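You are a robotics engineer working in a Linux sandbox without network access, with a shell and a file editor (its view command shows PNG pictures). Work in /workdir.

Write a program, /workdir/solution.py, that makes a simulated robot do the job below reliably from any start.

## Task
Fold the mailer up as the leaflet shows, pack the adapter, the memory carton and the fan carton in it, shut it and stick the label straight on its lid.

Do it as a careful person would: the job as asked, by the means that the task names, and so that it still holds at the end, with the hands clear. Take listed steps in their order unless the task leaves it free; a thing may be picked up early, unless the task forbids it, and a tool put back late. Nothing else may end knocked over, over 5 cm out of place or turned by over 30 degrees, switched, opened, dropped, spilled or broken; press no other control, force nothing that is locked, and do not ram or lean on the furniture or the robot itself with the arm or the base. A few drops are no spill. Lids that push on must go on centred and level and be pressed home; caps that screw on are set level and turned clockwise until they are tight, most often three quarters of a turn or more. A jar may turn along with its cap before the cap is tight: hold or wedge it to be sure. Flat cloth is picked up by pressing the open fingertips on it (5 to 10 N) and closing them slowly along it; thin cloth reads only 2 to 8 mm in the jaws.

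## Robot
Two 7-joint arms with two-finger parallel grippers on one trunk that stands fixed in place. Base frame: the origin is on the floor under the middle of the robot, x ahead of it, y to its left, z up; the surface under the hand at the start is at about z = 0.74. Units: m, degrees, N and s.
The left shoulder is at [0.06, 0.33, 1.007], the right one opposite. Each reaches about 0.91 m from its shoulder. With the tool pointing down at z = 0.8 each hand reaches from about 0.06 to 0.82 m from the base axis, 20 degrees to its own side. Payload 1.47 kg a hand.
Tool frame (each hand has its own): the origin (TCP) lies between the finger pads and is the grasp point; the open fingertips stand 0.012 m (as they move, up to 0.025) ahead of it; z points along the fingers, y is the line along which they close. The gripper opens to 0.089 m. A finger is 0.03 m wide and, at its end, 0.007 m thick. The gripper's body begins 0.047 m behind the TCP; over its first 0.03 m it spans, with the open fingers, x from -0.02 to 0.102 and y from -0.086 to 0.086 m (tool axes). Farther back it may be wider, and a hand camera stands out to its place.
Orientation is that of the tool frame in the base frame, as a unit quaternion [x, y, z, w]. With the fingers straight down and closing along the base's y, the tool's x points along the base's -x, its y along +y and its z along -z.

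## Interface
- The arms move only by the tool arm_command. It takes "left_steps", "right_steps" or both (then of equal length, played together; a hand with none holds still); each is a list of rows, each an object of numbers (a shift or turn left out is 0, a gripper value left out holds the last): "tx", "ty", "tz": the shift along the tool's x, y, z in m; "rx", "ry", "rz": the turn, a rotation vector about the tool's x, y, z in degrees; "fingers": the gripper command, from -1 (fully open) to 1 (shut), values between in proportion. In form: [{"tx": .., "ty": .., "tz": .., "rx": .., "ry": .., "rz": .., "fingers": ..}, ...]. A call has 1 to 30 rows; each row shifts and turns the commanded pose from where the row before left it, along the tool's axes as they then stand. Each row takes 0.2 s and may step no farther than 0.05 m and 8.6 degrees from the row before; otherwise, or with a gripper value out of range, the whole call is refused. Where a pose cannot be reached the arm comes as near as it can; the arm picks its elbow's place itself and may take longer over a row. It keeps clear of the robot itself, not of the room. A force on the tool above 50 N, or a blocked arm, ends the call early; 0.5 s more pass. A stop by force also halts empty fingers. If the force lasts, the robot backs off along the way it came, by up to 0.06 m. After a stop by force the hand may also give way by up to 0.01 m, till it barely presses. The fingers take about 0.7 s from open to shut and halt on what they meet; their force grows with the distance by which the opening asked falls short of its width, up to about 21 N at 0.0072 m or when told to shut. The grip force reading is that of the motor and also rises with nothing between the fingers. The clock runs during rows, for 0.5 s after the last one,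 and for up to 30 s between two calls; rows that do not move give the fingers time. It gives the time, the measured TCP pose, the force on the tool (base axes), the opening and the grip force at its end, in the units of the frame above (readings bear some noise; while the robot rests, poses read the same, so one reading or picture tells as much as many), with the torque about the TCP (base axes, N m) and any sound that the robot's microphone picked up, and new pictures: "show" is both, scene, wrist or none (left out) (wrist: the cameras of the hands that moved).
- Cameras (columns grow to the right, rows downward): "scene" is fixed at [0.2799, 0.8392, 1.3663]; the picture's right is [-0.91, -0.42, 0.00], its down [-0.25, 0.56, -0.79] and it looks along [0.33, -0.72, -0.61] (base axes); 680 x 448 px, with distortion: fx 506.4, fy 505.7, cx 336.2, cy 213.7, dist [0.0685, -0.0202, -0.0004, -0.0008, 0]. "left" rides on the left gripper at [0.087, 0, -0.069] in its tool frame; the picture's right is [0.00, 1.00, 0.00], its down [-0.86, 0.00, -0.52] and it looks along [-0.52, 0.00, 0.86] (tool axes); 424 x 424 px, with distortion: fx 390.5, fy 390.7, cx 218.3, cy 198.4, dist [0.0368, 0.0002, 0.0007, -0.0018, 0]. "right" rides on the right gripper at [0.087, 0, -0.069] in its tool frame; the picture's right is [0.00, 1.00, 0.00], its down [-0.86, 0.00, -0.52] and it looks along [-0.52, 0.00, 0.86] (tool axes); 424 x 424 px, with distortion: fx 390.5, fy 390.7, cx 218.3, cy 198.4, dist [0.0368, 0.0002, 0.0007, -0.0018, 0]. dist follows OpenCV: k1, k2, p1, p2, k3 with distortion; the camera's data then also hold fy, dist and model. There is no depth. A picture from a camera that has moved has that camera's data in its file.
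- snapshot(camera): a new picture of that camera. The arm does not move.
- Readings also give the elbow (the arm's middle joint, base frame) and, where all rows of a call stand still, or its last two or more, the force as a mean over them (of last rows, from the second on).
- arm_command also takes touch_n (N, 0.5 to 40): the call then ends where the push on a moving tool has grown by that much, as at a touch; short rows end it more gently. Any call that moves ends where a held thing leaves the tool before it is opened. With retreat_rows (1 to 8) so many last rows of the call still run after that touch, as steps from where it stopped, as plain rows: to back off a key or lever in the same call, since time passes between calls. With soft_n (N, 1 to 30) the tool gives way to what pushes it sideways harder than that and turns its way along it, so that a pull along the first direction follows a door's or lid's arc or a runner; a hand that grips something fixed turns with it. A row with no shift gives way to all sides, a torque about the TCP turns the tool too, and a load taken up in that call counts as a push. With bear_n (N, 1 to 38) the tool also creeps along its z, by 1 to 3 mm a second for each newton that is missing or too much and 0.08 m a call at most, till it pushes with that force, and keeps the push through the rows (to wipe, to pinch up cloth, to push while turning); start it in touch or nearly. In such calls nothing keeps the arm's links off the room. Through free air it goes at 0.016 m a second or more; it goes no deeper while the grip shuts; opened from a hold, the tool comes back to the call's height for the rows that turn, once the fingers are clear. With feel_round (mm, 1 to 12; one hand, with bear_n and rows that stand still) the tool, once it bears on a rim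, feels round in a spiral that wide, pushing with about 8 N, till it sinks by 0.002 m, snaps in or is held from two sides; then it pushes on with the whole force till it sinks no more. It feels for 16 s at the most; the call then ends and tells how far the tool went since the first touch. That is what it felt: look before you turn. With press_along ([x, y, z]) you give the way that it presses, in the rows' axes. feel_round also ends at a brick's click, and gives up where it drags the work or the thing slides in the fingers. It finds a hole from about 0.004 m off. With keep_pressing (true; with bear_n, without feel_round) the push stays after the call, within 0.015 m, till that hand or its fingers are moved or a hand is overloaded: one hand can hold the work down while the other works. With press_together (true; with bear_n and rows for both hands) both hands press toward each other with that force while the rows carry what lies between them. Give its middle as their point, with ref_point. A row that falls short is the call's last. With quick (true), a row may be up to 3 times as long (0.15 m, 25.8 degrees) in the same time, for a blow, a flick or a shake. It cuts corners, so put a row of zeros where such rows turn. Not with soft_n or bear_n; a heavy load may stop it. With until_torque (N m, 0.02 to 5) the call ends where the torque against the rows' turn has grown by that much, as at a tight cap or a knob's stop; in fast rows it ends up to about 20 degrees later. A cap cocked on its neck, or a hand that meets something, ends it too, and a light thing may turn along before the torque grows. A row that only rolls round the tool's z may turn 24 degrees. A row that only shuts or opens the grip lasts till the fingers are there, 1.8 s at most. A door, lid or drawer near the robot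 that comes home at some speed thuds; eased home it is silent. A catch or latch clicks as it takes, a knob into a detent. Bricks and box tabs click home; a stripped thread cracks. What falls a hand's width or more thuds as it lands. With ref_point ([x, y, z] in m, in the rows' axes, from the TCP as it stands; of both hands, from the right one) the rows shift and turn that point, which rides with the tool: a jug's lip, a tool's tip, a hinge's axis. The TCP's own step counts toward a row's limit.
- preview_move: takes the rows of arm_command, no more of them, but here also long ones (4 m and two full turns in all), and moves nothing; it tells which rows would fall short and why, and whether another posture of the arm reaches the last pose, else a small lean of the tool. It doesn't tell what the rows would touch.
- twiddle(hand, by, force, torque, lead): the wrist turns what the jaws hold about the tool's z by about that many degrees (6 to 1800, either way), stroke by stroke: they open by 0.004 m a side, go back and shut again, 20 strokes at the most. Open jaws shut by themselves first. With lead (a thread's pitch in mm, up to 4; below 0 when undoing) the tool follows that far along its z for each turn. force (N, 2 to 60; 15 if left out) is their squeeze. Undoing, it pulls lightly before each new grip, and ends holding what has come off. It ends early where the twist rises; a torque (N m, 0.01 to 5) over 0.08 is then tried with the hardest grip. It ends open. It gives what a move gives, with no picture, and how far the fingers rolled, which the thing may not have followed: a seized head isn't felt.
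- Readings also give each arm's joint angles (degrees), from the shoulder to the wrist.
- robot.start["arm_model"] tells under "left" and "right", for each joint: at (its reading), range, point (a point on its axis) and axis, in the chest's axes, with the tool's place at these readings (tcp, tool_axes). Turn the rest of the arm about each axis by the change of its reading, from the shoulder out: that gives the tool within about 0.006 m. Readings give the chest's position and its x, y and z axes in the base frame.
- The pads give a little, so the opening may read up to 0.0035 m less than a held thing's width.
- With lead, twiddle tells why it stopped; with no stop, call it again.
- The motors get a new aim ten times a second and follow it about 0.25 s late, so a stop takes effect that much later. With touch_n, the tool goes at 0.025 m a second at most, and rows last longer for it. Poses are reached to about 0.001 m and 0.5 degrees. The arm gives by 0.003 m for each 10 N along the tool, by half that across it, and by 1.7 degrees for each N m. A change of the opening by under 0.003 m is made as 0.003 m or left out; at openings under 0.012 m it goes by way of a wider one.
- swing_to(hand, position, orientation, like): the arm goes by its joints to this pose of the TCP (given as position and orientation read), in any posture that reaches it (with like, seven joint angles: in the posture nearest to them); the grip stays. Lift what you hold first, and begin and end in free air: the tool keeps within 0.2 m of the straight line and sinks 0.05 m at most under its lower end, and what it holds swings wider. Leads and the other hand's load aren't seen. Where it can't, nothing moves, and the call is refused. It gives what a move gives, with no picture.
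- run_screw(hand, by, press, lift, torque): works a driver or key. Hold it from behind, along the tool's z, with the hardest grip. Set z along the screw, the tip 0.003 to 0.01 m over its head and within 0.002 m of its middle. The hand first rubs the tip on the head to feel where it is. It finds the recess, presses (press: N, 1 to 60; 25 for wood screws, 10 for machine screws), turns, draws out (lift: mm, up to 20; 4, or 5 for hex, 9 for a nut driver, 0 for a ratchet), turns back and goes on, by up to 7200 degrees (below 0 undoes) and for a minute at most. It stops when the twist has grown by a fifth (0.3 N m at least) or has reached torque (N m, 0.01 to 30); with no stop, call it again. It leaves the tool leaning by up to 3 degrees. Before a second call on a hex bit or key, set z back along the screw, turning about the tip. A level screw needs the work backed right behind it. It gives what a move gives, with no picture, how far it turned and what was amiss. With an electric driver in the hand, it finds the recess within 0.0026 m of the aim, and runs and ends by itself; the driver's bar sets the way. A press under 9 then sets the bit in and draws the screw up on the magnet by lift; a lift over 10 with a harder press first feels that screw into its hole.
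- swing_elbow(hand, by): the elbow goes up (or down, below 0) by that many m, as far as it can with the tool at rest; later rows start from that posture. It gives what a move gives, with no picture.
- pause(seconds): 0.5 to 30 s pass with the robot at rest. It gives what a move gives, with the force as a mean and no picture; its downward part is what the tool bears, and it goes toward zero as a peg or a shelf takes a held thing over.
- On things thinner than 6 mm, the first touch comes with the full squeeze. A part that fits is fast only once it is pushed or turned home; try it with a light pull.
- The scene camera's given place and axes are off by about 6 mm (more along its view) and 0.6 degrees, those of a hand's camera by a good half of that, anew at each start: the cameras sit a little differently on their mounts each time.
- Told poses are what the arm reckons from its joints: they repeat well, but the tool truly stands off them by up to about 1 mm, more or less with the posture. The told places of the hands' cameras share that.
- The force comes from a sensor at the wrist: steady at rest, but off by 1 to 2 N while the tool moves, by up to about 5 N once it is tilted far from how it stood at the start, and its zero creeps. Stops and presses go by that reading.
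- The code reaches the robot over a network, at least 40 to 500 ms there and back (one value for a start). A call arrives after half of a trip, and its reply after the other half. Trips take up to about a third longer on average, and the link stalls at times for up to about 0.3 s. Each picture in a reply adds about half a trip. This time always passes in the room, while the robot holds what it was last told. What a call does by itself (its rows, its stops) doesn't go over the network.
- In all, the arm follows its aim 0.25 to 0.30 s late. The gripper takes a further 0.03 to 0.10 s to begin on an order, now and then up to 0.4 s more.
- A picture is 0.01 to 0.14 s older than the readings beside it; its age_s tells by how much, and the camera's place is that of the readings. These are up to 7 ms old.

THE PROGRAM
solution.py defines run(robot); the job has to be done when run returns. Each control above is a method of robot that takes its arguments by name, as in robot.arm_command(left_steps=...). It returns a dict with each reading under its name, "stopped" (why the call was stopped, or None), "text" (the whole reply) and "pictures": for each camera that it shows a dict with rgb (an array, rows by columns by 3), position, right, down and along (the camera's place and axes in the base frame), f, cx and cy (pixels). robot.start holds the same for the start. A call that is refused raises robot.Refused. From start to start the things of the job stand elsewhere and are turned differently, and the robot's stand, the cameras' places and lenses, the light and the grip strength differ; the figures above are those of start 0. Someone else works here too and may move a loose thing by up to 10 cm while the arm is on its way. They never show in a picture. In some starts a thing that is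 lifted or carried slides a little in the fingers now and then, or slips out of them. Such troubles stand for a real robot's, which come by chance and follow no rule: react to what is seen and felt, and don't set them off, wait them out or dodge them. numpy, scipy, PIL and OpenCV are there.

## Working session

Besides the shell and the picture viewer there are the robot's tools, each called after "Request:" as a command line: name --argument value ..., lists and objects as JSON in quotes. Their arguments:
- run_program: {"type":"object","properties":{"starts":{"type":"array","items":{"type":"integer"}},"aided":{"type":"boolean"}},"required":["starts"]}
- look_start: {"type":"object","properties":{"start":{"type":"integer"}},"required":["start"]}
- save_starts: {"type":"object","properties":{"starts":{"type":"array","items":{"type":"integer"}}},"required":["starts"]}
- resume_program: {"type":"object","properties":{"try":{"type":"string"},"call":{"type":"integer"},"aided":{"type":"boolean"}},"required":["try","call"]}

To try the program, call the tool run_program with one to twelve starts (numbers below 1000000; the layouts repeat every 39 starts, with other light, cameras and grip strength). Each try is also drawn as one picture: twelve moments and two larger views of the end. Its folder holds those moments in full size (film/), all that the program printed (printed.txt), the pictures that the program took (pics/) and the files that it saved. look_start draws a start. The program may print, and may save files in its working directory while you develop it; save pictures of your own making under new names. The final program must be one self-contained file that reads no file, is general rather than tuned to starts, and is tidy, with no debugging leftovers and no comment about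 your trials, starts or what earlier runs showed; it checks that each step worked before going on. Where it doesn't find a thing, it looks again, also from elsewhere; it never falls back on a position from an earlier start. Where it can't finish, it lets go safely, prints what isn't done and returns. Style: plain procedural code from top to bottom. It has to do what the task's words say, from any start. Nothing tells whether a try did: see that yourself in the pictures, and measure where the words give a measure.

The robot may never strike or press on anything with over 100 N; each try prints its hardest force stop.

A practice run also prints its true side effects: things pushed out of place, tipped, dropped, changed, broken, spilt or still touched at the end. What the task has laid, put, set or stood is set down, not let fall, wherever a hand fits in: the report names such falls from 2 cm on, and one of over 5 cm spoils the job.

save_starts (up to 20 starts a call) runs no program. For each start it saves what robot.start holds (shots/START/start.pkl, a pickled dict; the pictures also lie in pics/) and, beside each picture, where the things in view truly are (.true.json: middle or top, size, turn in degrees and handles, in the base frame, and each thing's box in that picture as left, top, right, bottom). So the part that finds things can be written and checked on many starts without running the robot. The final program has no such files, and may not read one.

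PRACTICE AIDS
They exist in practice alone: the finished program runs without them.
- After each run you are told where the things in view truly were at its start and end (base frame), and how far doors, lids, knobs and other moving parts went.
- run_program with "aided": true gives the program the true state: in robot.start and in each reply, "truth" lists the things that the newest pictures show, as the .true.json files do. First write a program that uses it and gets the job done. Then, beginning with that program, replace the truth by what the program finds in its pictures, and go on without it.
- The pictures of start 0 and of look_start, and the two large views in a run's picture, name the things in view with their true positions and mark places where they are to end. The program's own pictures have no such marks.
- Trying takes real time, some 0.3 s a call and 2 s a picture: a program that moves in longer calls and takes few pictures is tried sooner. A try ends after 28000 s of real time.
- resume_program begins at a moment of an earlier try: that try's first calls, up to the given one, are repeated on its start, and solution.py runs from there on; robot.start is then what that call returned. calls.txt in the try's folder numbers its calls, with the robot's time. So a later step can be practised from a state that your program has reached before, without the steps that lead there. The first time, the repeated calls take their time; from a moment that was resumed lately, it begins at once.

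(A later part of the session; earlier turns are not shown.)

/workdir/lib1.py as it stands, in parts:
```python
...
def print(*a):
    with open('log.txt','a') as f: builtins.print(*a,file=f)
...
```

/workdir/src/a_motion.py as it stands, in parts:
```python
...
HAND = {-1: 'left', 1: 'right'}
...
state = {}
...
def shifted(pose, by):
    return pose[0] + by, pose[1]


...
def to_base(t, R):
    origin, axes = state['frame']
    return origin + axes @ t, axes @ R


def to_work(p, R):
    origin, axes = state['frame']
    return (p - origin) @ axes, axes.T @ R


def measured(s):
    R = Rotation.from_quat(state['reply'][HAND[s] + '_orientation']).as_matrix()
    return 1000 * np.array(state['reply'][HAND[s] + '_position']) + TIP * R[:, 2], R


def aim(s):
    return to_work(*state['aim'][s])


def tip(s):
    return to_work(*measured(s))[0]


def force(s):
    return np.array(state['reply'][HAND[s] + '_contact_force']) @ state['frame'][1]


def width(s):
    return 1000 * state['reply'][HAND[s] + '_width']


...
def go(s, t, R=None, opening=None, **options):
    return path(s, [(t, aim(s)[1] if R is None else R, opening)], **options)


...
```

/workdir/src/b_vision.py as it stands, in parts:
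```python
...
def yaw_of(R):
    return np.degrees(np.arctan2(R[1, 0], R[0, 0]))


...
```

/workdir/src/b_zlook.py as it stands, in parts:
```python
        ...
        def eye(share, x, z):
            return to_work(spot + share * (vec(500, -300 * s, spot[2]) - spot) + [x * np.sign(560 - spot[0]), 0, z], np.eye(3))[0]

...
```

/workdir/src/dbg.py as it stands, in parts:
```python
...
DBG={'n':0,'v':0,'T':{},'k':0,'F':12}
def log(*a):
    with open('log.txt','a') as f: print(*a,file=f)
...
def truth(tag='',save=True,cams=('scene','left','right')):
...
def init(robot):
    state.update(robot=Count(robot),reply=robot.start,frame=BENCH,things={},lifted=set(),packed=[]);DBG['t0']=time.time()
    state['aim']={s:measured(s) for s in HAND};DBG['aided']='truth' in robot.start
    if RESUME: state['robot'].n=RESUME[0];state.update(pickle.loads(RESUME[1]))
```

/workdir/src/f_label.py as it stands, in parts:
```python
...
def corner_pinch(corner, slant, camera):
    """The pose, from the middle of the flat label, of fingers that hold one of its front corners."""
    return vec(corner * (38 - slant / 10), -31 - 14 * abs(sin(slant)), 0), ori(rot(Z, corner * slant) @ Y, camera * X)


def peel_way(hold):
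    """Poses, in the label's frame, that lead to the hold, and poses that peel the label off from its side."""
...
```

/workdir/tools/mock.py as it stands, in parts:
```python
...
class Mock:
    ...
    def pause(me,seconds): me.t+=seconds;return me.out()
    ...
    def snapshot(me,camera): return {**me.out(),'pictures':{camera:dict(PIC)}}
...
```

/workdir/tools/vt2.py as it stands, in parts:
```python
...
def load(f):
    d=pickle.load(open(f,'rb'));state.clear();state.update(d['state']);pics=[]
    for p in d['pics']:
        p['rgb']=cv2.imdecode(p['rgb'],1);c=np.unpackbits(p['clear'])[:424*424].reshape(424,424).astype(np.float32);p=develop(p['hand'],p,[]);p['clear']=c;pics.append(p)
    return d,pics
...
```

```bash
cd /workdir && ./lg 40 095_start59; ls runs/095_start59 | tr '\n' ' '; sed -n '545,556p' runs/095_start59/calls.txt | cut -c1-300
```

```text
--- 095_start59
pre 0.83 [0.1 -0.5 0]
c352 box [551 59] -88.7 sh0.99 
c359 adapter 0.90 [-49 1 30] 90 err [0 0 0] 0.0
== pack_next c359 0.2/-0.2/99
c394 box [551 59] -88.7 sh0.99 
c401 memory carton 1.00 [-6 1 21] 90 err [0 0 0] 0.0
== pack_next c401 0.3/-0.2/100
c433 box [551 57] -88.7 sh0.98 
c440 fan carton 1.00 [41 1 22] 90 err [0 0 0] 0.0
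== pack_next c440 0.2/-0.3/99
c480 box [552 57] -88.6 sh0.99 L=0/ LLW=95/ TF=72/ 
== bend_lid c480 0.9/-0.1/94
c509 box [553 58] -88.8 sh1.00 L=-1/ RLW=98/ TF=74/ 
== bend_lid c509 0.4/-0.2/99
c536 box [558 59] -89.0 sh1.00 L=91/ 
== shut_lid c536 0.5/0.4/100
hold (1, 50, 1) 5.4
 c553 r [331 53 86] e [-1 0 -5] F [-4 2 -13] w2.7 
peeled [-1.4 -0.1 -5.2] 2.7
TROUBLE c553 the label does not come off its feeder lay_label peel_label
 # 1 trouble 
c568 box [558 59] -88.9 sh1.00 BW=92/ FW=90/ 
hold (1, 50, 1) 5.4
peeled [-1.2 -0.5 -6] 2.4
TROUBLE c585 the label does not come off its feeder lay_label peel_label
 # 2 trouble 
c600 box [559 59] -88.9 sh1.00 BW=92/ FW=90/ 
hold (1, 50, 1) 5.4
peeled [-1.5 -0.2 -6.7] 2.4
TROUBLE c617 the label does not come off its feeder lay_label peel_label
 # 3 trouble 
c632 box [559 58] -89.0 sh1.00 BW=92/ FW=90/ 
c644 label 0.84 [282 73 77] 29 err [0 0 0] 0.0
hold (1, 50, 1) 5.3
peeled [0.8 -0.1 0] 0.3
== lay_label c670 0.2/0.3/100
c727 box [569 64] -87.5 sh1.00 L=122/ 
 # 4 end 
c733 label 1.00 [21 -1 66] 180 err [0 0 0] 0.0
== smooth_label c735
calls.txt film film.png log.txt m01.pkl m02.pkl m03.pkl m04.pkl m05.pkl m06.pkl m07.pkl m08.pkl m09.pkl m11.pkl m13.pkl m15.pkl m16.pkl m17.pkl m18.pkl m19.pkl m20.pkl m22.pkl pics printed.txt s01_trouble.png s02_trouble.png s03_trouble.png s04_end.png solution.py state173.pkl state209.pkl state264.pkl state317.pkl state359.pkl state401.pkl state440.pkl state46.pkl state480.pkl state509.pkl state536.pkl state57.pkl state670.pkl state68.pkl state735.pkl state79.pkl state90.pkl t10.pkl t12.pkl t14.pkl t21.pkl t23.pkl 545 1019.7 s snapshot
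546 1021.5 s arm_command
547 1021.7 s snapshot
548 1023.1 s arm_command
549 1027.6 s swing_to
550 1028.8 s arm_command
551 1031.3 s arm_command
552 1032.7 s arm_command
553 1036.1 s arm_command
554 1036.4 s snapshot
555 1036.7 s snapshot
556 1037.1 s snapshot
```

```bash
cd /workdir && cat src/b_vision.py; ls tools
```

```text
EYE = vec(87, 0, -69 - TIP)
BENCH = (vec(0, 0, 740), np.eye(3))


def rectangle(x0, x1, y0, y1):
    return [(x0, y0), (x1, y0), (x1, y1), (x0, y1)]


# The blank, panel by panel: the panel it hangs on, the way it extends from its crease, its outline.
PANELS = {
    'base': (None, Y, rectangle(-93.2, 93.2, -59, 59)),
    'front': ('base', -Y, rectangle(-90, 90, -121.5, -59)),
    'back': ('base', Y, rectangle(-90, 90, 59, 121.8)),
    'lid': ('back', Y, rectangle(-82, 82, 121.8, 236.5)),
    'flap': ('lid', Y, [(78, 236.5), (78, 277), (72, 289), (60, 295), (-60, 295), (-72, 289), (-78, 277), (-78, 236.5)]),
}
PANELS.update({(name, s): (parent if parent in PANELS else (parent, s), s * X, [(s * x, y) for x, y in outline])
               for s in HAND for name, parent, outline in (
    ('front ear', 'front', [(90, -62), (146, -62), (146, -104), (121, -118), (90, -118)]),
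    ('back ear', 'back', [(90, 62), (146, 62), (146, 104), (121, 118), (90, 118)]),
    ('wing', 'lid', [(82, 125), (102, 131), (118, 143), (130, 158), (136.5, 178), (136.5, 212), (82, 230)]),
    ('outer', 'base', rectangle(93.2, 156.3, -60.5, 60.5)),
    ('top', 'outer', rectangle(156.3, 163.1, -58, 58)),
    ('inner', 'top', rectangle(163.1, 226.8, -57, 57)))})


def pose_at(x, y, yaw, z=740):
    return vec(x, y, z), rot(Z, yaw)


def yaw_of(R):
    return np.degrees(np.arctan2(R[1, 0], R[0, 0]))


def placed(pose, points):
    return pose[0] + points @ pose[1].T


def along_outline(outline, step):
    corners = np.array(outline, float)
    return np.array([a + (b - a) * k for a, b in zip(corners, np.roll(corners, -1, 0))
                     for k in span(0, 1, step / np.linalg.norm(b - a))])


def at_heights(points, *heights):
    return np.vstack([np.c_[points, np.full(len(points), z)] for z in heights])


RIMS = {name: at_heights(along_outline(outline, 7), 0, 3) for name, (_, _, outline) in PANELS.items()}


def folded(angles):
    """Points round the edges of each panel when the creases stand at these angles."""
    poses = {None: (np.zeros(3), np.eye(3))}
    for name, (parent, outward, _) in PANELS.items():
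        crease = (RIMS[name] @ outward).min() * outward + 1.5 * Z
        Q = rot(np.cross(outward, Z), angles.get(name, 0))
        poses[name] = placed(poses[parent], crease - Q @ crease), poses[parent][1] @ Q
    return [placed(poses[name], RIMS[name]) for name in PANELS]


def project(pic, points, mount=None):
    """Columns and rows at which points of the base frame show in a picture."""
    mount = state['mount'][pic['hand']] if mount is None else mount
    seen = ((points - pic['eye']) @ pic['axes'] - mount[:3]) @ cv2.Rodrigues(np.radians(mount[3:]))[0]
    depth = np.maximum(seen[..., 2], 10)
    x, y = np.clip(seen[..., 0] / depth, -3, 3), np.clip(seen[..., 1] / depth, -3, 3)
    k1, k2, p1, p2, _ = pic['dist']
    r = np.minimum(x * x + y * y, 1)
    gain = 1 + k1 * r + k2 * r * r + 2 * p1 * y + 2 * p2 * x
    return np.stack([pic['f'] * (x * gain + p2 * r) + pic['cx'], pic['fy'] * (y * gain + p1 * r) + pic['cy']], -1)


def sample(image, pixels, order=1):
    return map_coordinates(image, [pixels[..., 1], pixels[..., 0]], order=order)


def silhouette(pic, parts):
    mask = np.zeros(pic['rgb'].shape[:2], np.uint8)
    for points in parts:
        cv2.fillConvexPoly(mask, cv2.convexHull(np.int32(16 * project(pic, points))), 1, shift=4)
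    return mask


def hand_parts(pose, opening):
    """Corner points of the fingers, the gripper's body and its camera."""
    gap, end = opening / 2, -shortening(opening)
    parts = [at_heights(rectangle(-28, 28, -62, 62), -72, -200), at_heights(rectangle(-55, 105, -25, 25), -92, -146)]
    for side in (1, -1):
        parts.append(at_heights(rectangle(-17, 17, side * gap, side * (gap + 14)), end + 1, end - 41))
        parts.append(np.vstack([parts[-1][4:], at_heights(rectangle(-20, 20, side * gap, side * (gap + 50)), end - 61)]))
    return [placed(pose, part) for part in parts]


def develop(s, pic, hidden):
    """Adds to a picture its colour channels and the mask of the pixels that the robot leaves clear."""
    logs = np.log(cv2.GaussianBlur(np.float32(pic['rgb']), (0, 0), 0.7) + 4)
    pic.update(hand=s, eye=1000 * np.array(pic['position']), axes=np.stack([pic['right'], pic['down'], pic['along']], 1),
               light=logs.mean(2), warm=logs[..., 0] - logs[..., 2], red=logs[..., 0] - logs[..., 1])
    pic['clear'] = np.float32(1 - cv2.dilate(silhouette(pic, hidden), np.ones((25, 25))))
    return pic


def card_mask(pic):
    mask = np.uint8(pic['warm'] > state['grey'][pic['hand']] + 0.29)
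    return cv2.medianBlur(cv2.morphologyEx(cv2.medianBlur(mask, 3), cv2.MORPH_CLOSE, np.ones((3, 3))), 3)


def signed_distance(mask):
    inside, outside = (cv2.distanceTransform(m, cv2.DIST_L2, 5) for m in (mask, 1 - mask))
    return np.where(mask, 0.5 - np.minimum(inside, 99), np.minimum(outside, 99) - 0.5)


def search_mailer(pics, angles, guess, reach, turn, step):
    """The pose near a guess at which the mailer best covers the brown in the pictures."""
    points = np.vstack(folded(angles))[::9]
    offsets = np.array([(x, y, 0) for x in span(-reach[0] - step, reach[0], step) for y in span(-reach[1] - step, reach[1], step)])
    evidence = [cv2.GaussianBlur(pic['clear'] * (cv2.dilate(card_mask(pic), np.ones((9, 9))) - 0.8), (0, 0), 3) for pic in pics]
    best = (-np.inf, guess)
    for yaw in yaw_of(guess[1]) + span(-turn - step / 2.5, turn, step / 2.5):
        moved = placed((guess[0], rot(Z, yaw)), points) + offsets[:, None]
        scores = sum(sample(image, project(pic, moved), 0).sum(1) for pic, image in zip(pics, evidence))
        if scores.max() > best[0]:
            best = scores.max(), (guess[0] + offsets[scores.argmax()], rot(Z, yaw))
    return best[1]


def fit_mailer(pics, angles, pose, free=(), calibrate=False):
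    """Fits the mailer's outline to the pictures. Returns its pose, its angles and the share of the outline that matches."""
    fields = [signed_distance(card_mask(pic)) for pic in pics]
    first = np.r_[pose[0][:2], yaw_of(pose[1]), 0, [angles.get(name, 0) for name in free], np.zeros(12 * calibrate)]
    spread = np.r_[200, 200, 60, 0.1, [25] * len(free), [2, 2, 3, 0.25, 0.25, 0.25] * 2 * calibrate]

    def parts(v):
        return [placed(pose_at(*v[:3]), rim) for rim in folded({**angles, **dict(zip(free, v[4:]))})]

    def mounts(v):
        return {-1: v[-12:-6], 1: v[-6:]} if calibrate else state['mount']

    def misses(v, chosen):
        points = np.vstack(parts(v))
        return np.concatenate([sample(field, project(pic, points[k], mounts(v)[pic['hand']])) + v[3]
                               for pic, field, k in zip(pics, fields, chosen)])

    v = first.copy()
    for tolerance in (20, 20, 12, 8, 5, 3, 2, 2, 1.5, 1.5):
        state['mount'], shape, chosen = mounts(v), parts(v), []
        for pic in pics:
            pixels = project(pic, np.vstack(shape))
            outline = signed_distance(cv2.morphologyEx(silhouette(pic, shape), cv2.MORPH_CLOSE, np.ones((5, 5))))
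            chosen.append((sample(outline, pixels) > -1.2) & (sample(pic['clear'], pixels) > 0.99)
                          & (pixels.min(1) > 4) & (pixels.max(1) < len(outline) - 5))
        miss = misses(v, chosen)
        if len(miss) < 30:
            return pose, angles, 0
        J = np.stack([(misses(v + d, chosen) - misses(v - d, chosen)) / (2 * d.sum()) for d in np.diag(np.minimum(spread / 2, 0.6))], 1)
        weighted = J.T * 0.25 / (1 + (miss / tolerance) ** 2)
        v = v - np.linalg.solve(weighted @ J + np.diag(spread ** -2.0), weighted @ miss + (v - first) / spread ** 2)
    return pose_at(*v[:3]), {**angles, **dict(zip(free, v[4:]))}, np.mean(abs(miss) < 3)


def fit_creases(pics, angles, pose, free):
    """Like fit_mailer, but also hunts down, one by one, the creases that stand far from where they were thought to be."""
    evidence = [pic['clear'] * (card_mask(pic) - 0.5) for pic in pics]

    def cover(change):
        shape = [placed(pose, rim) for rim in folded({**angles, **change})]
        return sum((image * silhouette(pic, shape)).sum() for pic, image in zip(pics, evidence))

    for _ in range(8):
        pose, angles, share = found = fit_mailer(pics, angles, pose, free)
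        change = max(({name: angle} for name in list(PANELS)[1:]
                      for angle in [*range(-45, 111, 11), *(angles.get(name, 0) + vec(-5, 5))]), key=cover)
        if cover(change) < cover({}) + (150 if share > 0.9 else 30):
            break
        angles, free = {**angles, **change}, list({**dict.fromkeys(free), **change})
    return found


def find_edge(pics):
    """The pose of the bench's near edge, where its cool grey gives way to the floor; the y axis points inward."""
    depths, across = np.arange(200.0, 600, 3), np.arange(-600.0, 600, 15)
    grid = np.array([[(a, d, 0) for a in across] for d in depths])
    best = (-np.inf, None)
    maps = [(pic, np.clip(cv2.blur(pic['warm'], (5, 5)) - state['grey'][pic['hand']], 0, 0.2),
             pic['clear'] * (1 - cv2.dilate(card_mask(pic), np.ones((9, 9))))) for pic in pics]
    for yaw in np.arange(-135.0, -45):
        pose, scores = pose_at(0, 0, yaw), 0
        for pic, warm, usable in maps:
            near, far = (project(pic, placed(pose, grid + by * Y)) for by in (-6, 6))
            scores += ((sample(warm, near, 0) - sample(warm, far, 0)) * sample(usable, near, 0) * sample(usable, far, 0)).sum(1)
        if scores.max() > best[0]:
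            best = scores.max(), (placed(pose, depths[scores.argmax()] * Y), pose[1])
    return best[1], best[0]


# How the things look from above: rectangles, each with the channel that steps at its border and by how much.
LOOKS = {
    'adapter': [('light', 0.6, rectangle(-29.8, 21, -16.4, 16.4)), ('light', -0.35, rectangle(-43.5, 43.5, -21.5, 21.5))],
    'memory carton': [('light', 0.4, rectangle(-28.4, 28.4, -12.4, 12.4)), ('warm', -0.3, rectangle(-39, 39, -20, 20))],
    'fan carton': [('light', 0.2, rectangle(-27, 27, -27, 27)), ('red', 0.05, rectangle(-20, 20, -3, 3))],
    'label': [('light', 0.4, rectangle(-51, 51, -46, 46)), ('light', -0.4, rectangle(-59, 59, 46, 96))],
    'stuck label': [('warm', -0.3, rectangle(-51, 51, -46, 46))],
}


def probes(outline, gap):
    """Points just inside and just outside each side of a rectangle."""
    corners = np.c_[outline, np.zeros(4)]
    sides = np.roll(corners, -1, 0) - corners
    points = corners[:, None] + sides[:, None] * np.linspace(0.1, 0.9, 7)[:, None]
    inward = np.array([np.cross(Z, unit(side)) for side in sides])[:, None]
    return np.stack([points + gap * inward, points - gap * inward])


def search_thing(name, pic, near, reach):
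    """The best match for a thing within reach of a point at the height of its top, and how good it is."""
    cell, border = 2.5, 50
    count = int(reach / cell)
    steps = np.arange(-count - border, count + border + 1) * cell
    pixels = project(pic, near + np.stack(np.meshgrid(steps, steps, 0, indexing='ij'), -1)[:, :, 0])
    maps = {channel: np.where(sample(pic['clear'], pixels) > 0.99, sample(pic[channel], pixels), np.nan) for channel, _, _ in LOOKS[name]}
    best = (-np.inf, None)
    for yaw in range(0, 360, 6):
        R, matches = rot(Z, yaw), []
        for channel, step, outline in LOOKS[name]:
            for side in np.rint(probes(outline, 3) @ R.T / cell + border).astype(int).swapaxes(0, 1):
                inside, outside = (sum(maps[channel][i:i + 2 * count + 1, j:j + 2 * count + 1] for i, j, _ in half) for half in side)
                matches.append(np.clip(np.nan_to_num(inside - outside) / (7 * step), -1, 1))
        scores = np.mean(matches, 0)
        i, j = np.unravel_index(scores.argmax(), scores.shape)
        if scores[i, j] > best[0]:
            best = scores[i, j], (near + cell * vec(i - count, j - count, 0), R)
    return best


def fit_thing(name, pics, pose):
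    """Refines a thing's pose, with two pictures its height too. Returns how good the match is and the pose."""
    def matches(v, look, gap):
        channel, step, outline = look
        points = placed(pose_at(*v, *([] if len(pics) > 1 else [pose[0][2]])), probes(outline, gap))
        return np.array([-np.diff(sample(pic[channel], project(pic, points)).mean(2), axis=0) for pic in pics]) / step

    v = np.r_[pose[0][:2], yaw_of(pose[1]), pose[0][2]][:3 + (len(pics) > 1)]
    for gaps in ((2, 4), (0.7, 1.5)):
        v = minimize(lambda u: -sum(np.arcsinh(2 * matches(u, LOOKS[name][0], gap)).sum() for gap in gaps), v, method='Nelder-Mead',
                     options={'initial_simplex': v + 2 * np.eye(len(v) + 1, len(v), -1), 'xatol': 0.05, 'fatol': 0.01}).x
    return np.clip([matches(v, look, 3) for look in LOOKS[name]], -1, 1).mean(), pose_at(*np.r_[v, pose[0][2]][:4])
arms.py
cal.pkl
cloud.py
dry.py
edges.json
edges.py
far.py
feas.pkl
feas.py
geo.py
grip.py
ik.pkl
lay.py
miss.py
mock.py
mont.py
pv.py
q.py
rect.py
s2.py
sheet.py
summ.py
t1.py
t2.py
t3.py
t4.py
topv.py
vis.py
vt2.py
zero.py
```

```bash
cd /workdir && cat tools/sheet.py; cat r2.py; cat ed | head -40
```

```text
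import sys,glob,cv2,numpy as np,os
d=sys.argv[1] if len(sys.argv)>1 and sys.argv[1]!='-' else sorted(glob.glob('runs/*'))[-1]
fs=sorted(glob.glob(d+'/s[0-9]*.png'))
if len(sys.argv)>2: fs=fs[eval('slice('+sys.argv[2]+')')]
cols=int(sys.argv[3]) if len(sys.argv)>3 else 3
ims=[]
for f in fs:
    im=cv2.imread(f);im=cv2.resize(im,None,fx=380/im.shape[0],fy=380/im.shape[0],interpolation=cv2.INTER_AREA)
    im=(255*(im/255.)**.8).astype(np.uint8)
    cv2.putText(im,os.path.basename(f)[:-4],(5,20),0,.6,(0,255,255),2);ims.append(im)
W=max(i.shape[1] for i in ims);ims=[np.pad(i,((0,0),(0,W-i.shape[1]),(0,0))) for i in ims]
while len(ims)%cols: ims.append(ims[0]*0)
cv2.imwrite('v/a.png',np.vstack([np.hstack(ims[i:i+cols]) for i in range(0,len(ims),cols)]))

def run(robot):
    state.clear()
    init(robot); state['aim'] = {s: measured(s) for s in HAND}
    state['frame']=choose_station(range(90, 200, 10), (490, 50), ROOM_LEFT)
    held=aim(1)
    def show(tag):
        pause(1);r=state['reply'];M=np.array(r['right_torque'])@state['frame'][1];F=force(1)
        T=truth(tag,False,('scene',));w=T.get('mailer left inner wall')
        log(tag,'F',F,'M',(1000*M).round(),'edge z',w and round(1000*w['handles'][0][2]-740))
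    show('down90')
    for lean,pivot,tipped in ((24,227,12),(30,227,12),(16,227,12),(24,300,10),(0,227,12),(0,160,14)):
        h=hinged(held,FRONT,X,lean);go(1,*h,turn=4);show('lean%d'%lean)
        go(1,*hinged(h,pivot*X,Y,tipped),turn=3);show('tip%d'%pivot)
        go(1,*h,turn=3)
    go(1,*held);show('end')
#!/usr/bin/env python3
# usage: ./ed <<< blocks  "@file" / old / "=>" / new
import sys,re
for m in re.finditer(r'^@(\S+)\n(.*?)\n=>\n(.*?)(?=^@|\Z)',sys.stdin.read(),re.S|re.M):
    import glob
    f=glob.glob('/workdir/src/'+m[1]+'*')[0] if not m[1].endswith('.py') else m[1];s=open(f).read();old,new=m[2],m[3][:-1]
    if ' ... ' in old:
        a,b=old.split(' ... ');i=s.find(a);j=s.find(b,i+len(a)) if b!='END' else len(s)-4
        if i<0 or j<0 or s.count(a)>1: print('FAILED',f,old[:60]);continue
        s=s[:i]+new+s[j+len(b):]
    elif s.count(old)!=1: print('FAILED',s.count(old),f,old[:60]);continue
    else: s=s.replace(old,new)
    open(f,'w').write(s)
```

View /workdir/runs/095_start59/s01_trouble.png

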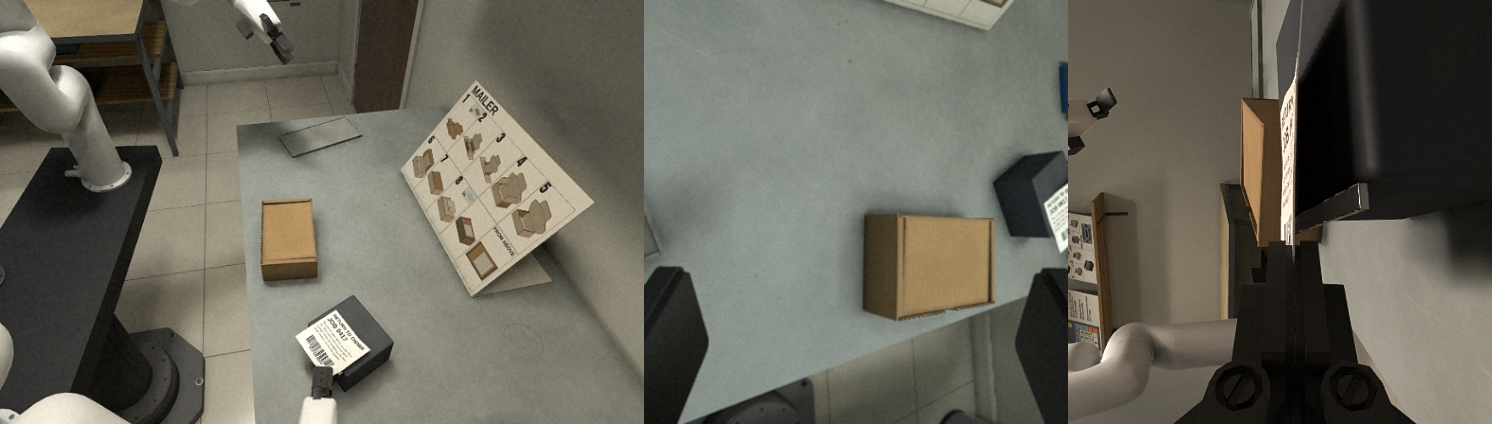

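```bash
cd /workdir && ls runs | wc -l; grep -l "peel" runs/*/solution.py | head -50 | tr '\n' ' '; for d in $(grep -l -i "peel" runs/0[2-7]*/log.txt | head -30); do echo $d; grep -i peel $d | head -3 | cut -c1-200; done; python3 - <<'E'
import json,glob
f=glob.glob('shots/0/**/*.true.json',recursive=True)[0]
for t in json.load(open(f)):
    if isinstance(t,dict) and ('label' in t['name']): print(t)
E
```

```text
130
runs/057_start6/solution.py runs/058_start6/solution.py runs/062_start6/solution.py runs/063_start6/solution.py runs/064_start6/solution.py runs/065_start42/solution.py runs/065_start55/solution.py runs/065_start56/solution.py runs/065_start67/solution.py runs/066_start42/solution.py runs/067_start42/solution.py runs/068_start6/solution.py runs/069_start42/solution.py runs/070_start39/solution.py runs/070_start40/solution.py runs/070_start41/solution.py runs/070_start43/solution.py runs/070_start44/solution.py runs/070_start45/solution.py runs/070_start46/solution.py runs/070_start47/solution.py runs/070_start48/solution.py runs/070_start49/solution.py runs/070_start50/solution.py runs/070_start51/solution.py runs/071_start7/solution.py runs/072_start7/solution.py runs/073_start7/solution.py runs/074_start7/solution.py runs/075_start7/solution.py runs/076_start16/solution.py runs/076_start17/solution.py runs/076_start6/solution.py runs/076_start7/solution.py runs/077_start13/solution.py runs/077_start16/solution.py runs/077_start17/solution.py runs/077_start29/solution.py runs/077_start3/solution.py runs/077_start4/solution.py runs/078_start29/solution.py runs/079_start29/solution.py runs/080_start29/solution.py runs/081_start29/solution.py runs/082_start17/solution.py runs/083_start17/solution.py runs/084_start3/solution.py runs/085_start3/solution.py runs/086_start13/solution.py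 runs/086_start16/solution.py runs/058_start6/log.txt
  # 1 peel L=-0 t40
peel [(array([-2.,  6., 89.]), -103.0, 0, [0.814, 0.843]), (array([ 1., 37., 37.]), -103.0, 0, [0.74, 0.815])]
  # 1 peel L=-0 t42
runs/062_start6/log.txt
  # 2 peeled BW=91 FW=89 L=91 RLW=94 t564
peeled [ 38. -14. 106.] [ 1.1  0.2 -0.6] w0.5 [(array([-1., 15., 97.]), -103.0, 20, [0.815, 0.859]), (array([ 1., 37., 37.]), -103.0, 0, [0.74, 0.815])]
runs/065_start42/log.txt
  # 0 peeled BW=-0 L=-0 [-281. -227.    1.] -98.0 0 t85
peeled [-0.6 -6.6 -4.4] w0.7 [([2.0, 5.0, 94.0], 0.0, 3), ([1.0, 40.0, 41.0], 0.0, 3)]
runs/065_start55/log.txt
  # 0 peeled BW=-0 FW=0 L=-0 [-297.   17.    1.] -107.0 0 t72
peeled [ 0.4  0.  -0.5] w0.4 [([3.0, 16.0, 97.0], 0.0, 20), ([-0.0, 36.0, 37.0], 0.0, 0)]
runs/065_start56/log.txt
  # 0 peeled BW=-0 L=-0 [-381.  -17.    1.] -82.0 0 t94
peeled [ 0.  -0.1  0.1] w0.3 [([-2.0, 10.0, 97.0], 0.0, 20), ([0.0, 38.0, 37.0], 0.0, 0)]
runs/065_start67/log.txt
  # 0 peeled BW=-0 L=-0 [-173. -196.    1.] -115.0 0 t84
peeled [ 0.7 -0.5 -0.3] w0.3 [([3.0, 12.0, 97.0], -1.0, 20), ([-0.0, 36.0, 37.0], 0.0, 0)]
runs/070_start39/log.txt
  # 0 peeled FW=0 [-236. -180.    1.] -49.0 0 t85
peeled [-0.4  0.   0. ] w0.4 [([0.0, -1.0, 84.0], 0.0, 9), ([0.0, 36.0, 37.0], 0.0, 0)]
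runs/070_start40/log.txt
  # 0 peeled BW=-0 FW=0 L=-0 [-239. -176.    1.] -63.0 0 t78
peeled [-0.5  0.4  0.4] w0.4 [([-0.0, -2.0, 84.0], 0.0, 10), ([1.0, 37.0, 37.0], 0.0, 0)]
runs/070_start41/log.txt
  # 0 peeled BW=-0 L=-0 [-309. -193.    1.] -121.0 0 t74
peeled [-2.1  7.  -2.8] w0.3 [([2.0, 0.0, 84.0], 0.0, 14), ([0.0, 37.0, 37.0], 0.0, 0)]
runs/070_start43/log.txt
  # 0 peeled  [-394.   47.    1.] -107.0 0 t96
peeled [-0.4  3.8 -5.4] w2.2 [([-1.0, -1.0, 84.0], 0.0, 9), ([0.0, 37.0, 37.0], 0.0, 0)]
runs/070_start44/log.txt
  # 0 peeled L=-0 [-377.  -78.    1.] -118.0 0 t80
peeled [ 2.3  1.5 -1.1] w0.4 [([-1.0, 0.0, 85.0], 0.0, 10), ([-0.0, 37.0, 37.0], 0.0, 0)]
runs/070_start45/log.txt
  # 0 peeled BW=-0 L=-0 [-256. -340.    1.] -80.0 0 t79
peeled [-0.6 -0.4  0.3] w0.4 [([0.0, -1.0, 84.0], 0.0, 9), ([1.0, 37.0, 37.0], 0.0, 0)]
runs/070_start46/log.txt
  # 0 peeled BW=-0 [-311.  -60.    1.] -89.0 0 t77
peeled [-0.3 -1.  -0.4] w0.4 [([1.0, -0.0, 85.0], 0.0, 17), ([0.0, 37.0, 37.0], 0.0, 0)]
runs/070_start47/log.txt
  # 0 peeled BW=-0 FW=0 L=-0 [-236. -158.    1.] -71.0 0 t76
peeled [-1.9  0.7 -2.9] w0.5 [([-1.0, 0.0, 84.0], 0.0, 14), ([-1.0, 37.0, 37.0], 0.0, 0)]
runs/070_start48/log.txt
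  # 0 peeled BW=-0 [-172. -288.    1.] -82.0 0 t76
peeled [-0.5 -0.5  0.6] w0.4 [([1.0, -1.0, 85.0], 0.0, 10), ([-1.0, 37.0, 37.0], 1.0, 0)]
runs/070_start49/log.txt
  # 0 peeled BW=-0 L=-0 [-226. -179.    1.] -115.0 0 t76
peeled [0.  0.  0.5] w0.4 [([1.0, -2.0, 84.0], 0.0, 9), ([1.0, 37.0, 37.0], 0.0, 0)]
runs/070_start50/log.txt
  # 0 peeled BW=-0 L=-0 [ -81. -287.    1.] -96.0 0 t82
peeled [ 0.3 -0.5  0.1] w0.3 [([-0.0, -1.0, 84.0], 0.0, 10), ([0.0, 36.0, 37.0], 0.0, 0)]
runs/070_start51/log.txt
  # 0 peeled BW=-0 FW=0 [-194. -236.    1.] -54.0 0 t86
peeled [-1.3 -0.1 -0.4] w0.3 [([1.0, 0.0, 85.0], 0.0, 10), ([0.0, 37.0, 37.0], 0.0, 0)]
runs/077_start17/log.txt
peeled [-0.5  0.  -1.1] 0.3
```

```bash
cd /workdir && for r in 058_start6 062_start6 065_start42 070_start39; do echo "#### $r"; grep -n -A16 "def peel_way" runs/$r/solution.py | cut -c1-220 | head -18; done; echo; cat runs/058_start6/log.txt | cut -c1-220 | head -40; grep -n -B3 -A25 "'peel'" runs/058_start6/solution.py | cut -c1-220 | head -70
```

```text
#### 058_start6
#### 062_start6
645:def peel_way(corner, camera):
646-    """Poses, in the label's frame, that pinch a front corner of the label and peel it off the feeder."""
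647-    def at(angle, pull):
648-        return vec(38 * corner, pull - 15, 75) + (17 + pull) * fore(angle), ori(aft(-angle), camera * X)
649-
650-    t, R = at(20, 0)
651-    lead_in = [(t + [0, -30, 90], R), (t + [0, -30, 3], R), (t - 2 * Z, R)]
652-    peel = [at(a, 0) for a in span(20, 60, 5)] + [at(60, pull) for pull in span(0, 20, 2)]
653-    return lead_in, peel, [(vec(38 * corner, -32, 180), at(45, 0)[1])]
654-def run(robot):
655-    init(robot,352);box=state['frame']=(vec(495,74,740),rot(Z,-91));DBG['lid']=1;DBG['v']=0
656-    def see(tag,save=False,cams=('right',)):
657-        T=truth(cams,tag,save);log(tag,tip(1).round(),force(1),'w%.1f'%width(1),[(to_work(1000*np.array(T[k]['centre']),np.eye(3))[0].round(),T[k]['yaw'],T[k]['tilt'],T[k]['foot_top_z']) for k in ('label','label feed
658-    try:
659-        way=[(vec(-20,0,200),ori(vec(0,0.7,-1),Y))]
660-        enter(-1,way,88);truth(('left',),'top')
661-        go(-1,vec(-20,150,200),ori(vec(0,1,0.0),Z));truth(('left',),'leaf')
#### 065_start42
665:def peel_way(corner, camera):
666-    """Poses, in the label's frame, that pinch a front corner of the label and peel it off the feeder."""
667-    def at(angle, pull):
668-        return vec(38 * corner, pull - 15, 75) + (17 + pull) * fore(angle), ori(aft(-angle), camera * X)
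669-
670-    t, R = at(20, 0)
671-    lead_in = [(t + [0, -30, 110], R), (t + [0, -30, 3], R), (t - 2 * Z, R)]
672-    peel = [at(a, 0) for a in span(20, 60, 5)] + [at(60, pull) for pull in span(0, 20, 2)]
673-    return lead_in, peel, [(vec(38 * corner, -32, 190), at(45, 0)[1])]
674-
675-
676-def lay_way(corner, camera):
677-    """Poses that set the label's far edge on the lid and lower the rest."""
678-    R = ori(aft(-25), camera * X)
679-    edge = LABEL_AT + [38 * corner, 45, 0]
680-    return [(edge + [0, -55, 125], R)] + [(edge + 76 * fore(a), R) for a in span(60, 8, 4)]
681-import pickle
#### 070_start39
679:def peel_way(pinch):
680-    """Poses, in the label's frame, that lead to the pinch, and poses that peel the label off from its side."""
681-    def at(angle):
682-        return shifted(hinged(pinch, -15 * Y, X, -angle), 75 * Z)
683-
684-    side = np.sign(pinch[0][0])
685-    lead_in = [shifted(at(20), by) for by in ([0, -30, 110], [0, -30, 3], [0, 0, -2])]
686-    peeled = hinged(at(3), vec(17 * side, 0, 75), Y, -12 * side)
687-    return lead_in, [at(20), at(12), at(3), peeled, shifted(peeled, 10 * Z)], [shifted(at(25), 120 * Z)]
688-
689-
690-def lay_way(pinch):
691-    """Poses that set the label's far edge on the lid and lower the rest."""
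692-    R = rot(X, -25) @ pinch[1]
693-    way = [(LABEL_AT + hinged(pinch, 45 * Y, X, -a)[0], R) for a in span(60, 9, 4)]
694-    return [shifted(way[0], 60 * Z)] + way
695-import pickle

r [ -0. -28.  77.] F [ 1.2  1.  -1.6] w19.9 
r [  0. -67.  84.] F [ 1.   1.  -1.6] w19.9 
r [  1. -67. 134.] F [ 1.1  0.9 -1.6] w19.9 
r [ -0.  10. 111.] F [ 0.8  0.1 -0.4] w0.0 
r [ 0. 10. 88.] F [ 0.6  0.1 -0.8] w0.0 
r [-0. 10. 81.] F [ 0.7  0.2 -0.3] w0.0 
r [-0. 10. 81.] e [-0.4  0.1  3. ] F [ 0.3 -0.4  3.3] w0.0 
  # 0 on BW=-0 L=-0 [-256. -340.    1.] -80.0 0 t24
on [(array([ 0.,  0., 75.]), -103.0, 0, [0.814, 0.816]), (array([ 1., 37., 37.]), -103.0, 0, [0.74, 0.815])]
r [ 1.  7. 81.] e [0.6 0.9 2.9] F [0.4 2.1 2.6] w0.0 
  # 0 drag BW=-0 L=-0 [-256. -340.    1.] -80.0 0 t26
drag [(array([ 0.,  0., 75.]), -103.0, 0, [0.814, 0.816]), (array([ 1., 37., 37.]), -103.0, 0, [0.74, 0.815])]
r [ 1.  1. 81.] e [0.8 1.2 3.1] F [0.7 2.1 2.6] w0.0 
  # 0 drag BW=-0 L=-0 [-256. -340.    1.] -80.0 0 t27
drag [(array([ 0.,  0., 75.]), -103.0, 0, [0.814, 0.816]), (array([ 1., 37., 37.]), -103.0, 0, [0.74, 0.815])]
r [ 0. -9. 80.] e [0.1 1.1 2.4] F [0.7 1.8 2.7] w0.0 
  # 0 drag BW=-0 L=-0 [-256. -340.    1.] -80.0 0 t28
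drag [(array([ 0.,  0., 75.]), -103.0, 0, [0.814, 0.816]), (array([ 1., 37., 37.]), -103.0, 0, [0.74, 0.815])]
r [  0. -10. 170.] F [ 0.5  0.4 -1.1] w0.0 
  # 1 off BW=-0 L=-0 [-256. -340.    1.] -80.0 0 t30
off [(array([ 0.,  0., 75.]), -103.0, 0, [0.814, 0.816]), (array([ 1., 37., 37.]), -103.0, 0, [0.74, 0.815])]
== dragged after call 30 t30
r [ 38. -31.  78.] F [ 1.2  0.8 -1.3] w24.0 
r [ 39. -31.  79.] F [3.3 1.  0. ] w0.5 
r [ 39. -31.  79.] F [3.5 1.6 0.5] w0.5 
r [ 37. -24.  90.] F [ 2.6 -2.4  2. ] w0.5 
r [ 37. -24.  90.] e [-0.9 -2.6 -3.9] F [-0.1 -3.2 -4.2] w0.5 
  # 1 peel L=-0 t40
peel [(array([-2.,  6., 89.]), -103.0, 0, [0.814, 0.843]), (array([ 1., 37., 37.]), -103.0, 0, [0.74, 0.815])]
r [ 37. -24.  92.] e [-0.8 -5.3 -6.5] F [ 0.5 -6.2 -6.9] w0.7 
  # 1 peel L=-0 t42
peel [(array([-2.,  6., 89.]), -103.0, 0, [0.814, 0.844]), (array([ 1., 37., 37.]), -103.0, 0, [0.74, 0.815])]
r [ 38. -13. 107.] F [ 1.   0.2 -0.8] w0.5 
  # 1 peel  t43
peel [(array([-3., 16., 97.]), -102.0, 20, [0.815, 0.858]), (array([ 1., 37., 37.]), -103.0, 0, [0.74, 0.815])]
657-            t,R=at(15,0);swing(1,t+[0,-50,120],R,posture_for(1,[(t+[0,-50,120],R),(t,R),at(60,20)])[1]);path(1,[(t+[0,-50,40],R,24),(t+[0,-50,5],R),(t-2*Z,R)]);go(1,t,opening=0);grip(1,0)
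658-            path(1,[at(a,0) for a in span(15,60,5)])
659-            for L in (5,10,20):
660:                path(1,[at(60,L)],step=3);see('peel')
661-    except Trouble as e: log('TROUBLE',e)
```

```bash
cd /workdir && cat > r2.py <<'E'

def run(robot):
    state.clear()
    init(robot); state['aim'] = {s: measured(s) for s in HAND}
    label = to_work(*shifted(state['things']['label'], -75 * Z))
    state['frame'] = to_base(*label)
    hold = corner_pinch(1, 50, 1)
    _, peel, lift = peel_way(hold)
    log('off', aim(1)[0] - peel[0][0])
    def show(tag):
        r = state['reply']; M = np.array(r['right_torque']) @ state['frame'][1]
        log(tag, tip(1), 'e', tip(1) - aim(1)[0], 'F', force(1), 'M', (1000 * M).round(), 'w%.1f g%.0f' % (width(1), r['right_grasp_force']))
    DBG['F'] = 99
    pause(0.5); show('grip')
    for k, p in enumerate(peel[:4]):
        go(1, *p, step=3, turn=4); show('p%d' % k)
    for z in range(2, 30, 2):
        go(1, *shifted(peel[3], z * Z)); show('z%d' % z)
        if z == 10:
            for _ in range(3): pause(2); show('wait')
        if z > 6 and np.linalg.norm(tip(1) - aim(1)[0]) < 1.5: break
    T = truth('end'); log([(k, to_work(1000 * np.array(T[k]['centre']), np.eye(3))[0].round(), T[k]['yaw'] - yaw_of(state['frame'][1]), T[k]['tilt']) for k in T if 'label' in k])
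E
./mk r2.py 095_start59 536
```

```text
(no output)
```

Request:
resume_program --try "095_start59" --call 552 --aided true

```text
start 59: the program ran to its end; ended at 1045 s after 12 calls; force stops 0; side effects: post label is still touched; picture: runs/096_start59/film.png
truly, at the start (base frame, m): mailer middle [0.546, 0.196, 0.741], turned -60.0 degrees; adapter middle [0.583, 0.45, 0.758], turned 113.0 degrees; mailer inside top [0.55, 0.198, 0.743], turned -60.0 degrees; memory carton middle [0.653, 0.48, 0.754], turned 113.0 degrees; fan carton middle [0.727, 0.512, 0.755], turned 113.0 degrees; label middle [0.635, -0.223, 0.815], turned -58.0 degrees; mailer right front ear middle [0.527, 0.051, 0.741], turned to -0.0 degrees (shut 90.0, open 0.0); mailer front wall middle [0.468, 0.151, 0.741], turned to 0.0 degrees (shut 90.0, open 0.0); mailer right outer wall middle [0.609, 0.088, 0.741], turned to -0.0 degrees (shut 90.0, open 0.0); mailer left inner wall middle [0.45, 0.364, 0.741], turned to 0.0 degrees (shut 90.0, open 0.0); mailer right wall top middle [0.626, 0.057, 0.741], turned to 0.0 degrees (shut 90.0, open 0.0); mailer left wall top middle [0.467, 0.335, 0.741], turned to 0.0 degrees (shut 90.0, open 0.0); mailer right inner wall middle [0.643, 0.028, 0.741], turned to 0.0 degrees (shut 90.0, open 0.0); mailer left outer wall middle [0.484, 0.305, 0.741], turned to -0.0 degrees (shut 90.0, open 0.0); mailer left back ear middle [0.566, 0.341, 0.741], turned to 0.0 degrees (shut 90.0, open 0.0); mailer left front ear middle [0.411, 0.253, 0.741], turned to -0.0 degrees (shut 90.0, open 0.0)
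truly, at the end (base frame, m): label middle [0.635, -0.224, 0.825], turned -59.0 degrees; label feeder middle [0.667, -0.204, 0.777], turned -58.0 degrees; blue plug middle [0.564, -0.425, 0.744], turned 7.0 degrees; black plug middle [0.75, -0.403, 0.745], turned 7.0 degrees; mailer right wall top middle [0.559, -0.031, 0.805], turned to 85.0 degrees (shut 90.0, open 0.0); mailer right outer wall middle [0.559, -0.034, 0.773], turned to 89.6 degrees (shut 90.0, open 0.0); mailer right inner wall middle [0.559, -0.027, 0.774], turned to 94.4 degrees (shut 90.0, open 0.0); mailer right lid wing middle [0.56, -0.021, 0.779], turned to 95.2 degrees (shut 90.0, open 0.0); grey work tray middle [0.658, 0.483, 0.744], turned 113.0 degrees; mailer left wall top middle [0.556, 0.149, 0.805], turned to 89.8 degrees (shut 90.0, open 0.0); mailer lid middle [0.558, 0.059, 0.802], turned to 91.1 degrees (shut 90.0, open 0.0); mailer back wall middle [0.616, 0.06, 0.773], turned to 91.2 degrees (shut 90.0, open 0.0); mailer left outer wall middle [0.556, 0.153, 0.773], turned to 89.6 degrees (shut 90.0, open 0.0); mailer front wall middle [0.498, 0.058, 0.773], turned to 89.2 degrees (shut 90.0, open 0.0); mailer left lid wing middle [0.556, 0.141, 0.779], turned to 90.3 degrees (shut 90.0, open 0.0); mailer left inner wall middle [0.556, 0.145, 0.774], turned to 89.5 degrees (shut 90.0, open 0.0)
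truly, parts that move: mailer right front ear turns from 90 (shut) to 0 (open) degrees: -0 at the start, -1.5 to 156.6 on the way, 89.5 at the end; mailer front wall turns from 90 (shut) to 0 (open) degrees: 0 at the start, 0 to 125.2 on the way, 89.2 at the end; mailer right outer wall turns from 90 (shut) to 0 (open) degrees: -0 at the start, -0.1 to 90.4 on the way, 89.6 at the end; mailer left inner wall turns from 90 (shut) to 0 (open) degrees: 0 at the start, 0 to 109.8 on the way, 89.5 at the end; mailer right wall top turns from 90 (shut) to 0 (open) degrees: 0 at the start, -0.1 to 99.5 on the way, 85 at the end; mailer left wall top turns from 90 (shut) to 0 (open) degrees: 0 at the start, 0 to 99.5 on the way, 89.8 at the end; mailer right inner wall turns from 90 (shut) to 0 (open) degrees: 0 at the start, 0 to 109.6 on the way, 94.4 at the end; mailer left outer wall turns from 90 (shut) to 0 (open) degrees: -0 at the start, -0 to 90.4 on the way, 89.6 at the end
```

```bash
cd /workdir && ./lg 40
```

```text
--- 096_start59
off [0.2 0.4 -2.2]
grip [33.2 -39.8 82] e [0 0 0] F [-1.8 0.1 1.2] M [15 -33 -180] w0.3 g24
p0 [33.3 -39.6 82.6] e [0.3 0.5 -1.6] F [-0.7 1.7 -3.1] M [-90 -109 -140] w0.3 g23
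p1 [33.1 -40.6 81.6] e [0.1 0.5 1] F [-1.1 1.5 0.1] M [-16 -26 -120] w0.3 g24
p2 [33.1 -41 76] e [0.1 0.7 -0.4] F [-1.6 0.8 0.2] M [-43 -32 -120] w0.3 g23
p3 [32.3 -41.1 80.6] e [0 0.6 1] F [-0.6 2.6 0] M [17 -10 -200] w0.3 g23
z2 [32.5 -41.1 81.5] e [0.1 0.6 -0.2] F [-1.1 0.7 0] M [-7 -31 -160] w0.3 g23
z4 [32.2 -41.1 83.7] e [-0.2 0.5 0] F [-1.4 0.2 0.1] M [-31 -51 -130] w0.3 g24
z6 [31.7 -41.1 85.8] e [-0.7 0.6 0.1] F [-2.9 1.3 -0.2] M [-23 -56 -140] w0.3 g23
z8 [32.9 -41.8 87.7] e [0.6 -0.1 0] F [-1.1 0 0] M [-10 -17 -130] w0.3 g23
 # 1 end BW=91 FW=89 L=91 LIW=90 LLW=90 LOW=90 LWT=90 RBE=90 RFE=90 RIW=94 RLW=95 ROW=90 RWT=85 [-282 80 -1] -30 0
[('label', array([0., -1., 83]), np.float64(-0.28503645930292265), 10), ('label feeder', array([-0., 37., 35]), np.float64(0.7149635406970773), 0)]
```

```bash
cd /workdir && cat > r2.py <<'E'

def run(robot):
    state.clear()
    init(robot); state['aim'] = {s: measured(s) for s in HAND}
    label = to_work(*shifted(state['things']['label'], -75 * Z))
    state['frame'] = to_base(*label)
    hold = corner_pinch(1, 50, 1)
    _, peel, lift = peel_way(hold)
    def show(tag):
        r = state['reply']; M = np.array(r['right_torque']) @ state['frame'][1]
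        T={t['name']:t for t in state['robot'].snapshot(camera='scene')['truth']};k='label'
        log(tag, tip(1), 'e', tip(1) - aim(1)[0], 'F', force(1), 'M', (1000 * M).round(), 'w%.1f' % width(1), to_work(1000 * np.array(T[k]['centre']), np.eye(3))[0].round(), T[k]['tilt'], T[k]['foot_top_z'], r.get('heard'))
    DBG['F'] = 99
    EXP
E
sed -i 's/^    EXP$/    path(1, peel, step=3, turn=4); show("all")\n    for _ in range(4): pause(1); show("wait")\n    for z in range(12,24,2):\n        if np.linalg.norm(tip(1) - aim(1)[0]) < 1.5: break\n        go(1, *shifted(peel[3], z * Z)); show("z%d" % z)/' r2.py
./mk r2.py 095_start59 536
```

```text
(no output)
```

Request:
resume_program --try "095_start59" --call 552 --aided true

```text
start 59: the program ran to its end; ended at 1045 s after 10 calls; force stops 0; side effects: post label is still touched; picture: runs/097_start59/film.png
truly, at the start (base frame, m): mailer middle [0.546, 0.196, 0.741], turned -60.0 degrees; adapter middle [0.583, 0.45, 0.758], turned 113.0 degrees; mailer inside top [0.55, 0.198, 0.743], turned -60.0 degrees; memory carton middle [0.653, 0.48, 0.754], turned 113.0 degrees; fan carton middle [0.727, 0.512, 0.755], turned 113.0 degrees; label middle [0.635, -0.223, 0.815], turned -58.0 degrees; mailer right front ear middle [0.527, 0.051, 0.741], turned to -0.0 degrees (shut 90.0, open 0.0); mailer front wall middle [0.468, 0.151, 0.741], turned to 0.0 degrees (shut 90.0, open 0.0); mailer right outer wall middle [0.609, 0.088, 0.741], turned to -0.0 degrees (shut 90.0, open 0.0); mailer left inner wall middle [0.45, 0.364, 0.741], turned to 0.0 degrees (shut 90.0, open 0.0); mailer right wall top middle [0.626, 0.057, 0.741], turned to 0.0 degrees (shut 90.0, open 0.0);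 mailer left wall top middle [0.467, 0.335, 0.741], turned to 0.0 degrees (shut 90.0, open 0.0); mailer right inner wall middle [0.643, 0.028, 0.741], turned to 0.0 degrees (shut 90.0, open 0.0); mailer left outer wall middle [0.484, 0.305, 0.741], turned to -0.0 degrees (shut 90.0, open 0.0); mailer left back ear middle [0.566, 0.341, 0.741], turned to 0.0 degrees (shut 90.0, open 0.0); mailer left front ear middle [0.411, 0.253, 0.741], turned to -0.0 degrees (shut 90.0, open 0.0)
truly, at the end (base frame, m): label middle [0.635, -0.224, 0.825], turned -59.0 degrees; label feeder middle [0.667, -0.204, 0.777], turned -59.0 degrees; blue plug middle [0.564, -0.425, 0.744], turned 7.0 degrees; black plug middle [0.75, -0.403, 0.745], turned 7.0 degrees; mailer right wall top middle [0.559, -0.031, 0.805], turned to 85.0 degrees (shut 90.0, open 0.0); mailer right outer wall middle [0.559, -0.034, 0.773], turned to 89.6 degrees (shut 90.0, open 0.0); mailer right inner wall middle [0.559, -0.027, 0.774], turned to 94.4 degrees (shut 90.0, open 0.0); mailer right lid wing middle [0.56, -0.021, 0.779], turned to 95.2 degrees (shut 90.0, open 0.0); grey work tray middle [0.658, 0.483, 0.744], turned 113.0 degrees; mailer left wall top middle [0.556, 0.149, 0.805], turned to 89.8 degrees (shut 90.0, open 0.0); mailer lid middle [0.558, 0.059, 0.802], turned to 91.1 degrees (shut 90.0, open 0.0); mailer back wall middle [0.616, 0.06, 0.773], turned to 91.2 degrees (shut 90.0, open 0.0); mailer left outer wall middle [0.556, 0.153, 0.773], turned to 89.6 degrees (shut 90.0, open 0.0); mailer front wall middle [0.498, 0.058, 0.773], turned to 89.2 degrees (shut 90.0, open 0.0); mailer left lid wing middle [0.556, 0.141, 0.779], turned to 90.3 degrees (shut 90.0, open 0.0);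 mailer left inner wall middle [0.556, 0.145, 0.774], turned to 89.5 degrees (shut 90.0, open 0.0)
truly, parts that move: mailer right front ear turns from 90 (shut) to 0 (open) degrees: -0 at the start, -0 to -0 on the way, -0 at the end; mailer front wall turns from 90 (shut) to 0 (open) degrees: 0 at the start, 0 to 89.2 on the way, 89.2 at the end; mailer right outer wall turns from 90 (shut) to 0 (open) degrees: -0 at the start, -0 to 89.6 on the way, 89.6 at the end; mailer left inner wall turns from 90 (shut) to 0 (open) degrees: 0 at the start, 0 to 89.5 on the way, 89.5 at the end; mailer right wall top turns from 90 (shut) to 0 (open) degrees: 0 at the start, 0 to 85 on the way, 85 at the end; mailer left wall top turns from 90 (shut) to 0 (open) degrees: 0 at the start, 0 to 89.8 on the way, 89.8 at the end; mailer right inner wall turns from 90 (shut) to 0 (open) degrees: 0 at the start, 0 to 94.4 on the way, 94.4 at the end; mailer left outer wall turns from 90 (shut) to 0 (open) degrees: -0 at the start, -0 to 89.6 on the way, 89.6 at the end
```

```bash
cd /workdir && ./lg 40
```

```text
--- 097_start59
 c537 r [31 -41 82] e [-1 0 -7] F [-2 6 -7] w2.1 
all [31.4 -41.4 82.5] e [-1 0.3 -7.2] F [-1.8 6.3 -7.3] M [-379 -355 -320] w2.1 [-2 0 80] 0 [0.814, 0.83] None
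wait [32.7 -41.9 89.3] e [0.3 -0.2 -0.4] F [-1.1 0 0.1] M [-16 -26 -110] w0.3 [0 -1 83] 11 [0.815, 0.835] None
wait [32.7 -41.9 89.3] e [0.3 -0.2 -0.4] F [-1.4 -0.1 0] M [-7 -31 -140] w0.3 [0 -1 83] 11 [0.815, 0.835] None
wait [32.7 -41.9 89.3] e [0.3 -0.2 -0.4] F [-1.3 0.1 0] M [-10 -17 -110] w0.3 [0 -1 83] 11 [0.815, 0.835] None
wait [32.7 -41.9 89.3] e [0.3 -0.2 -0.4] F [-1.2 -0.2 -0.2] M [22 -2 -140] w0.3 [0 -1 83] 11 [0.815, 0.835] None
```

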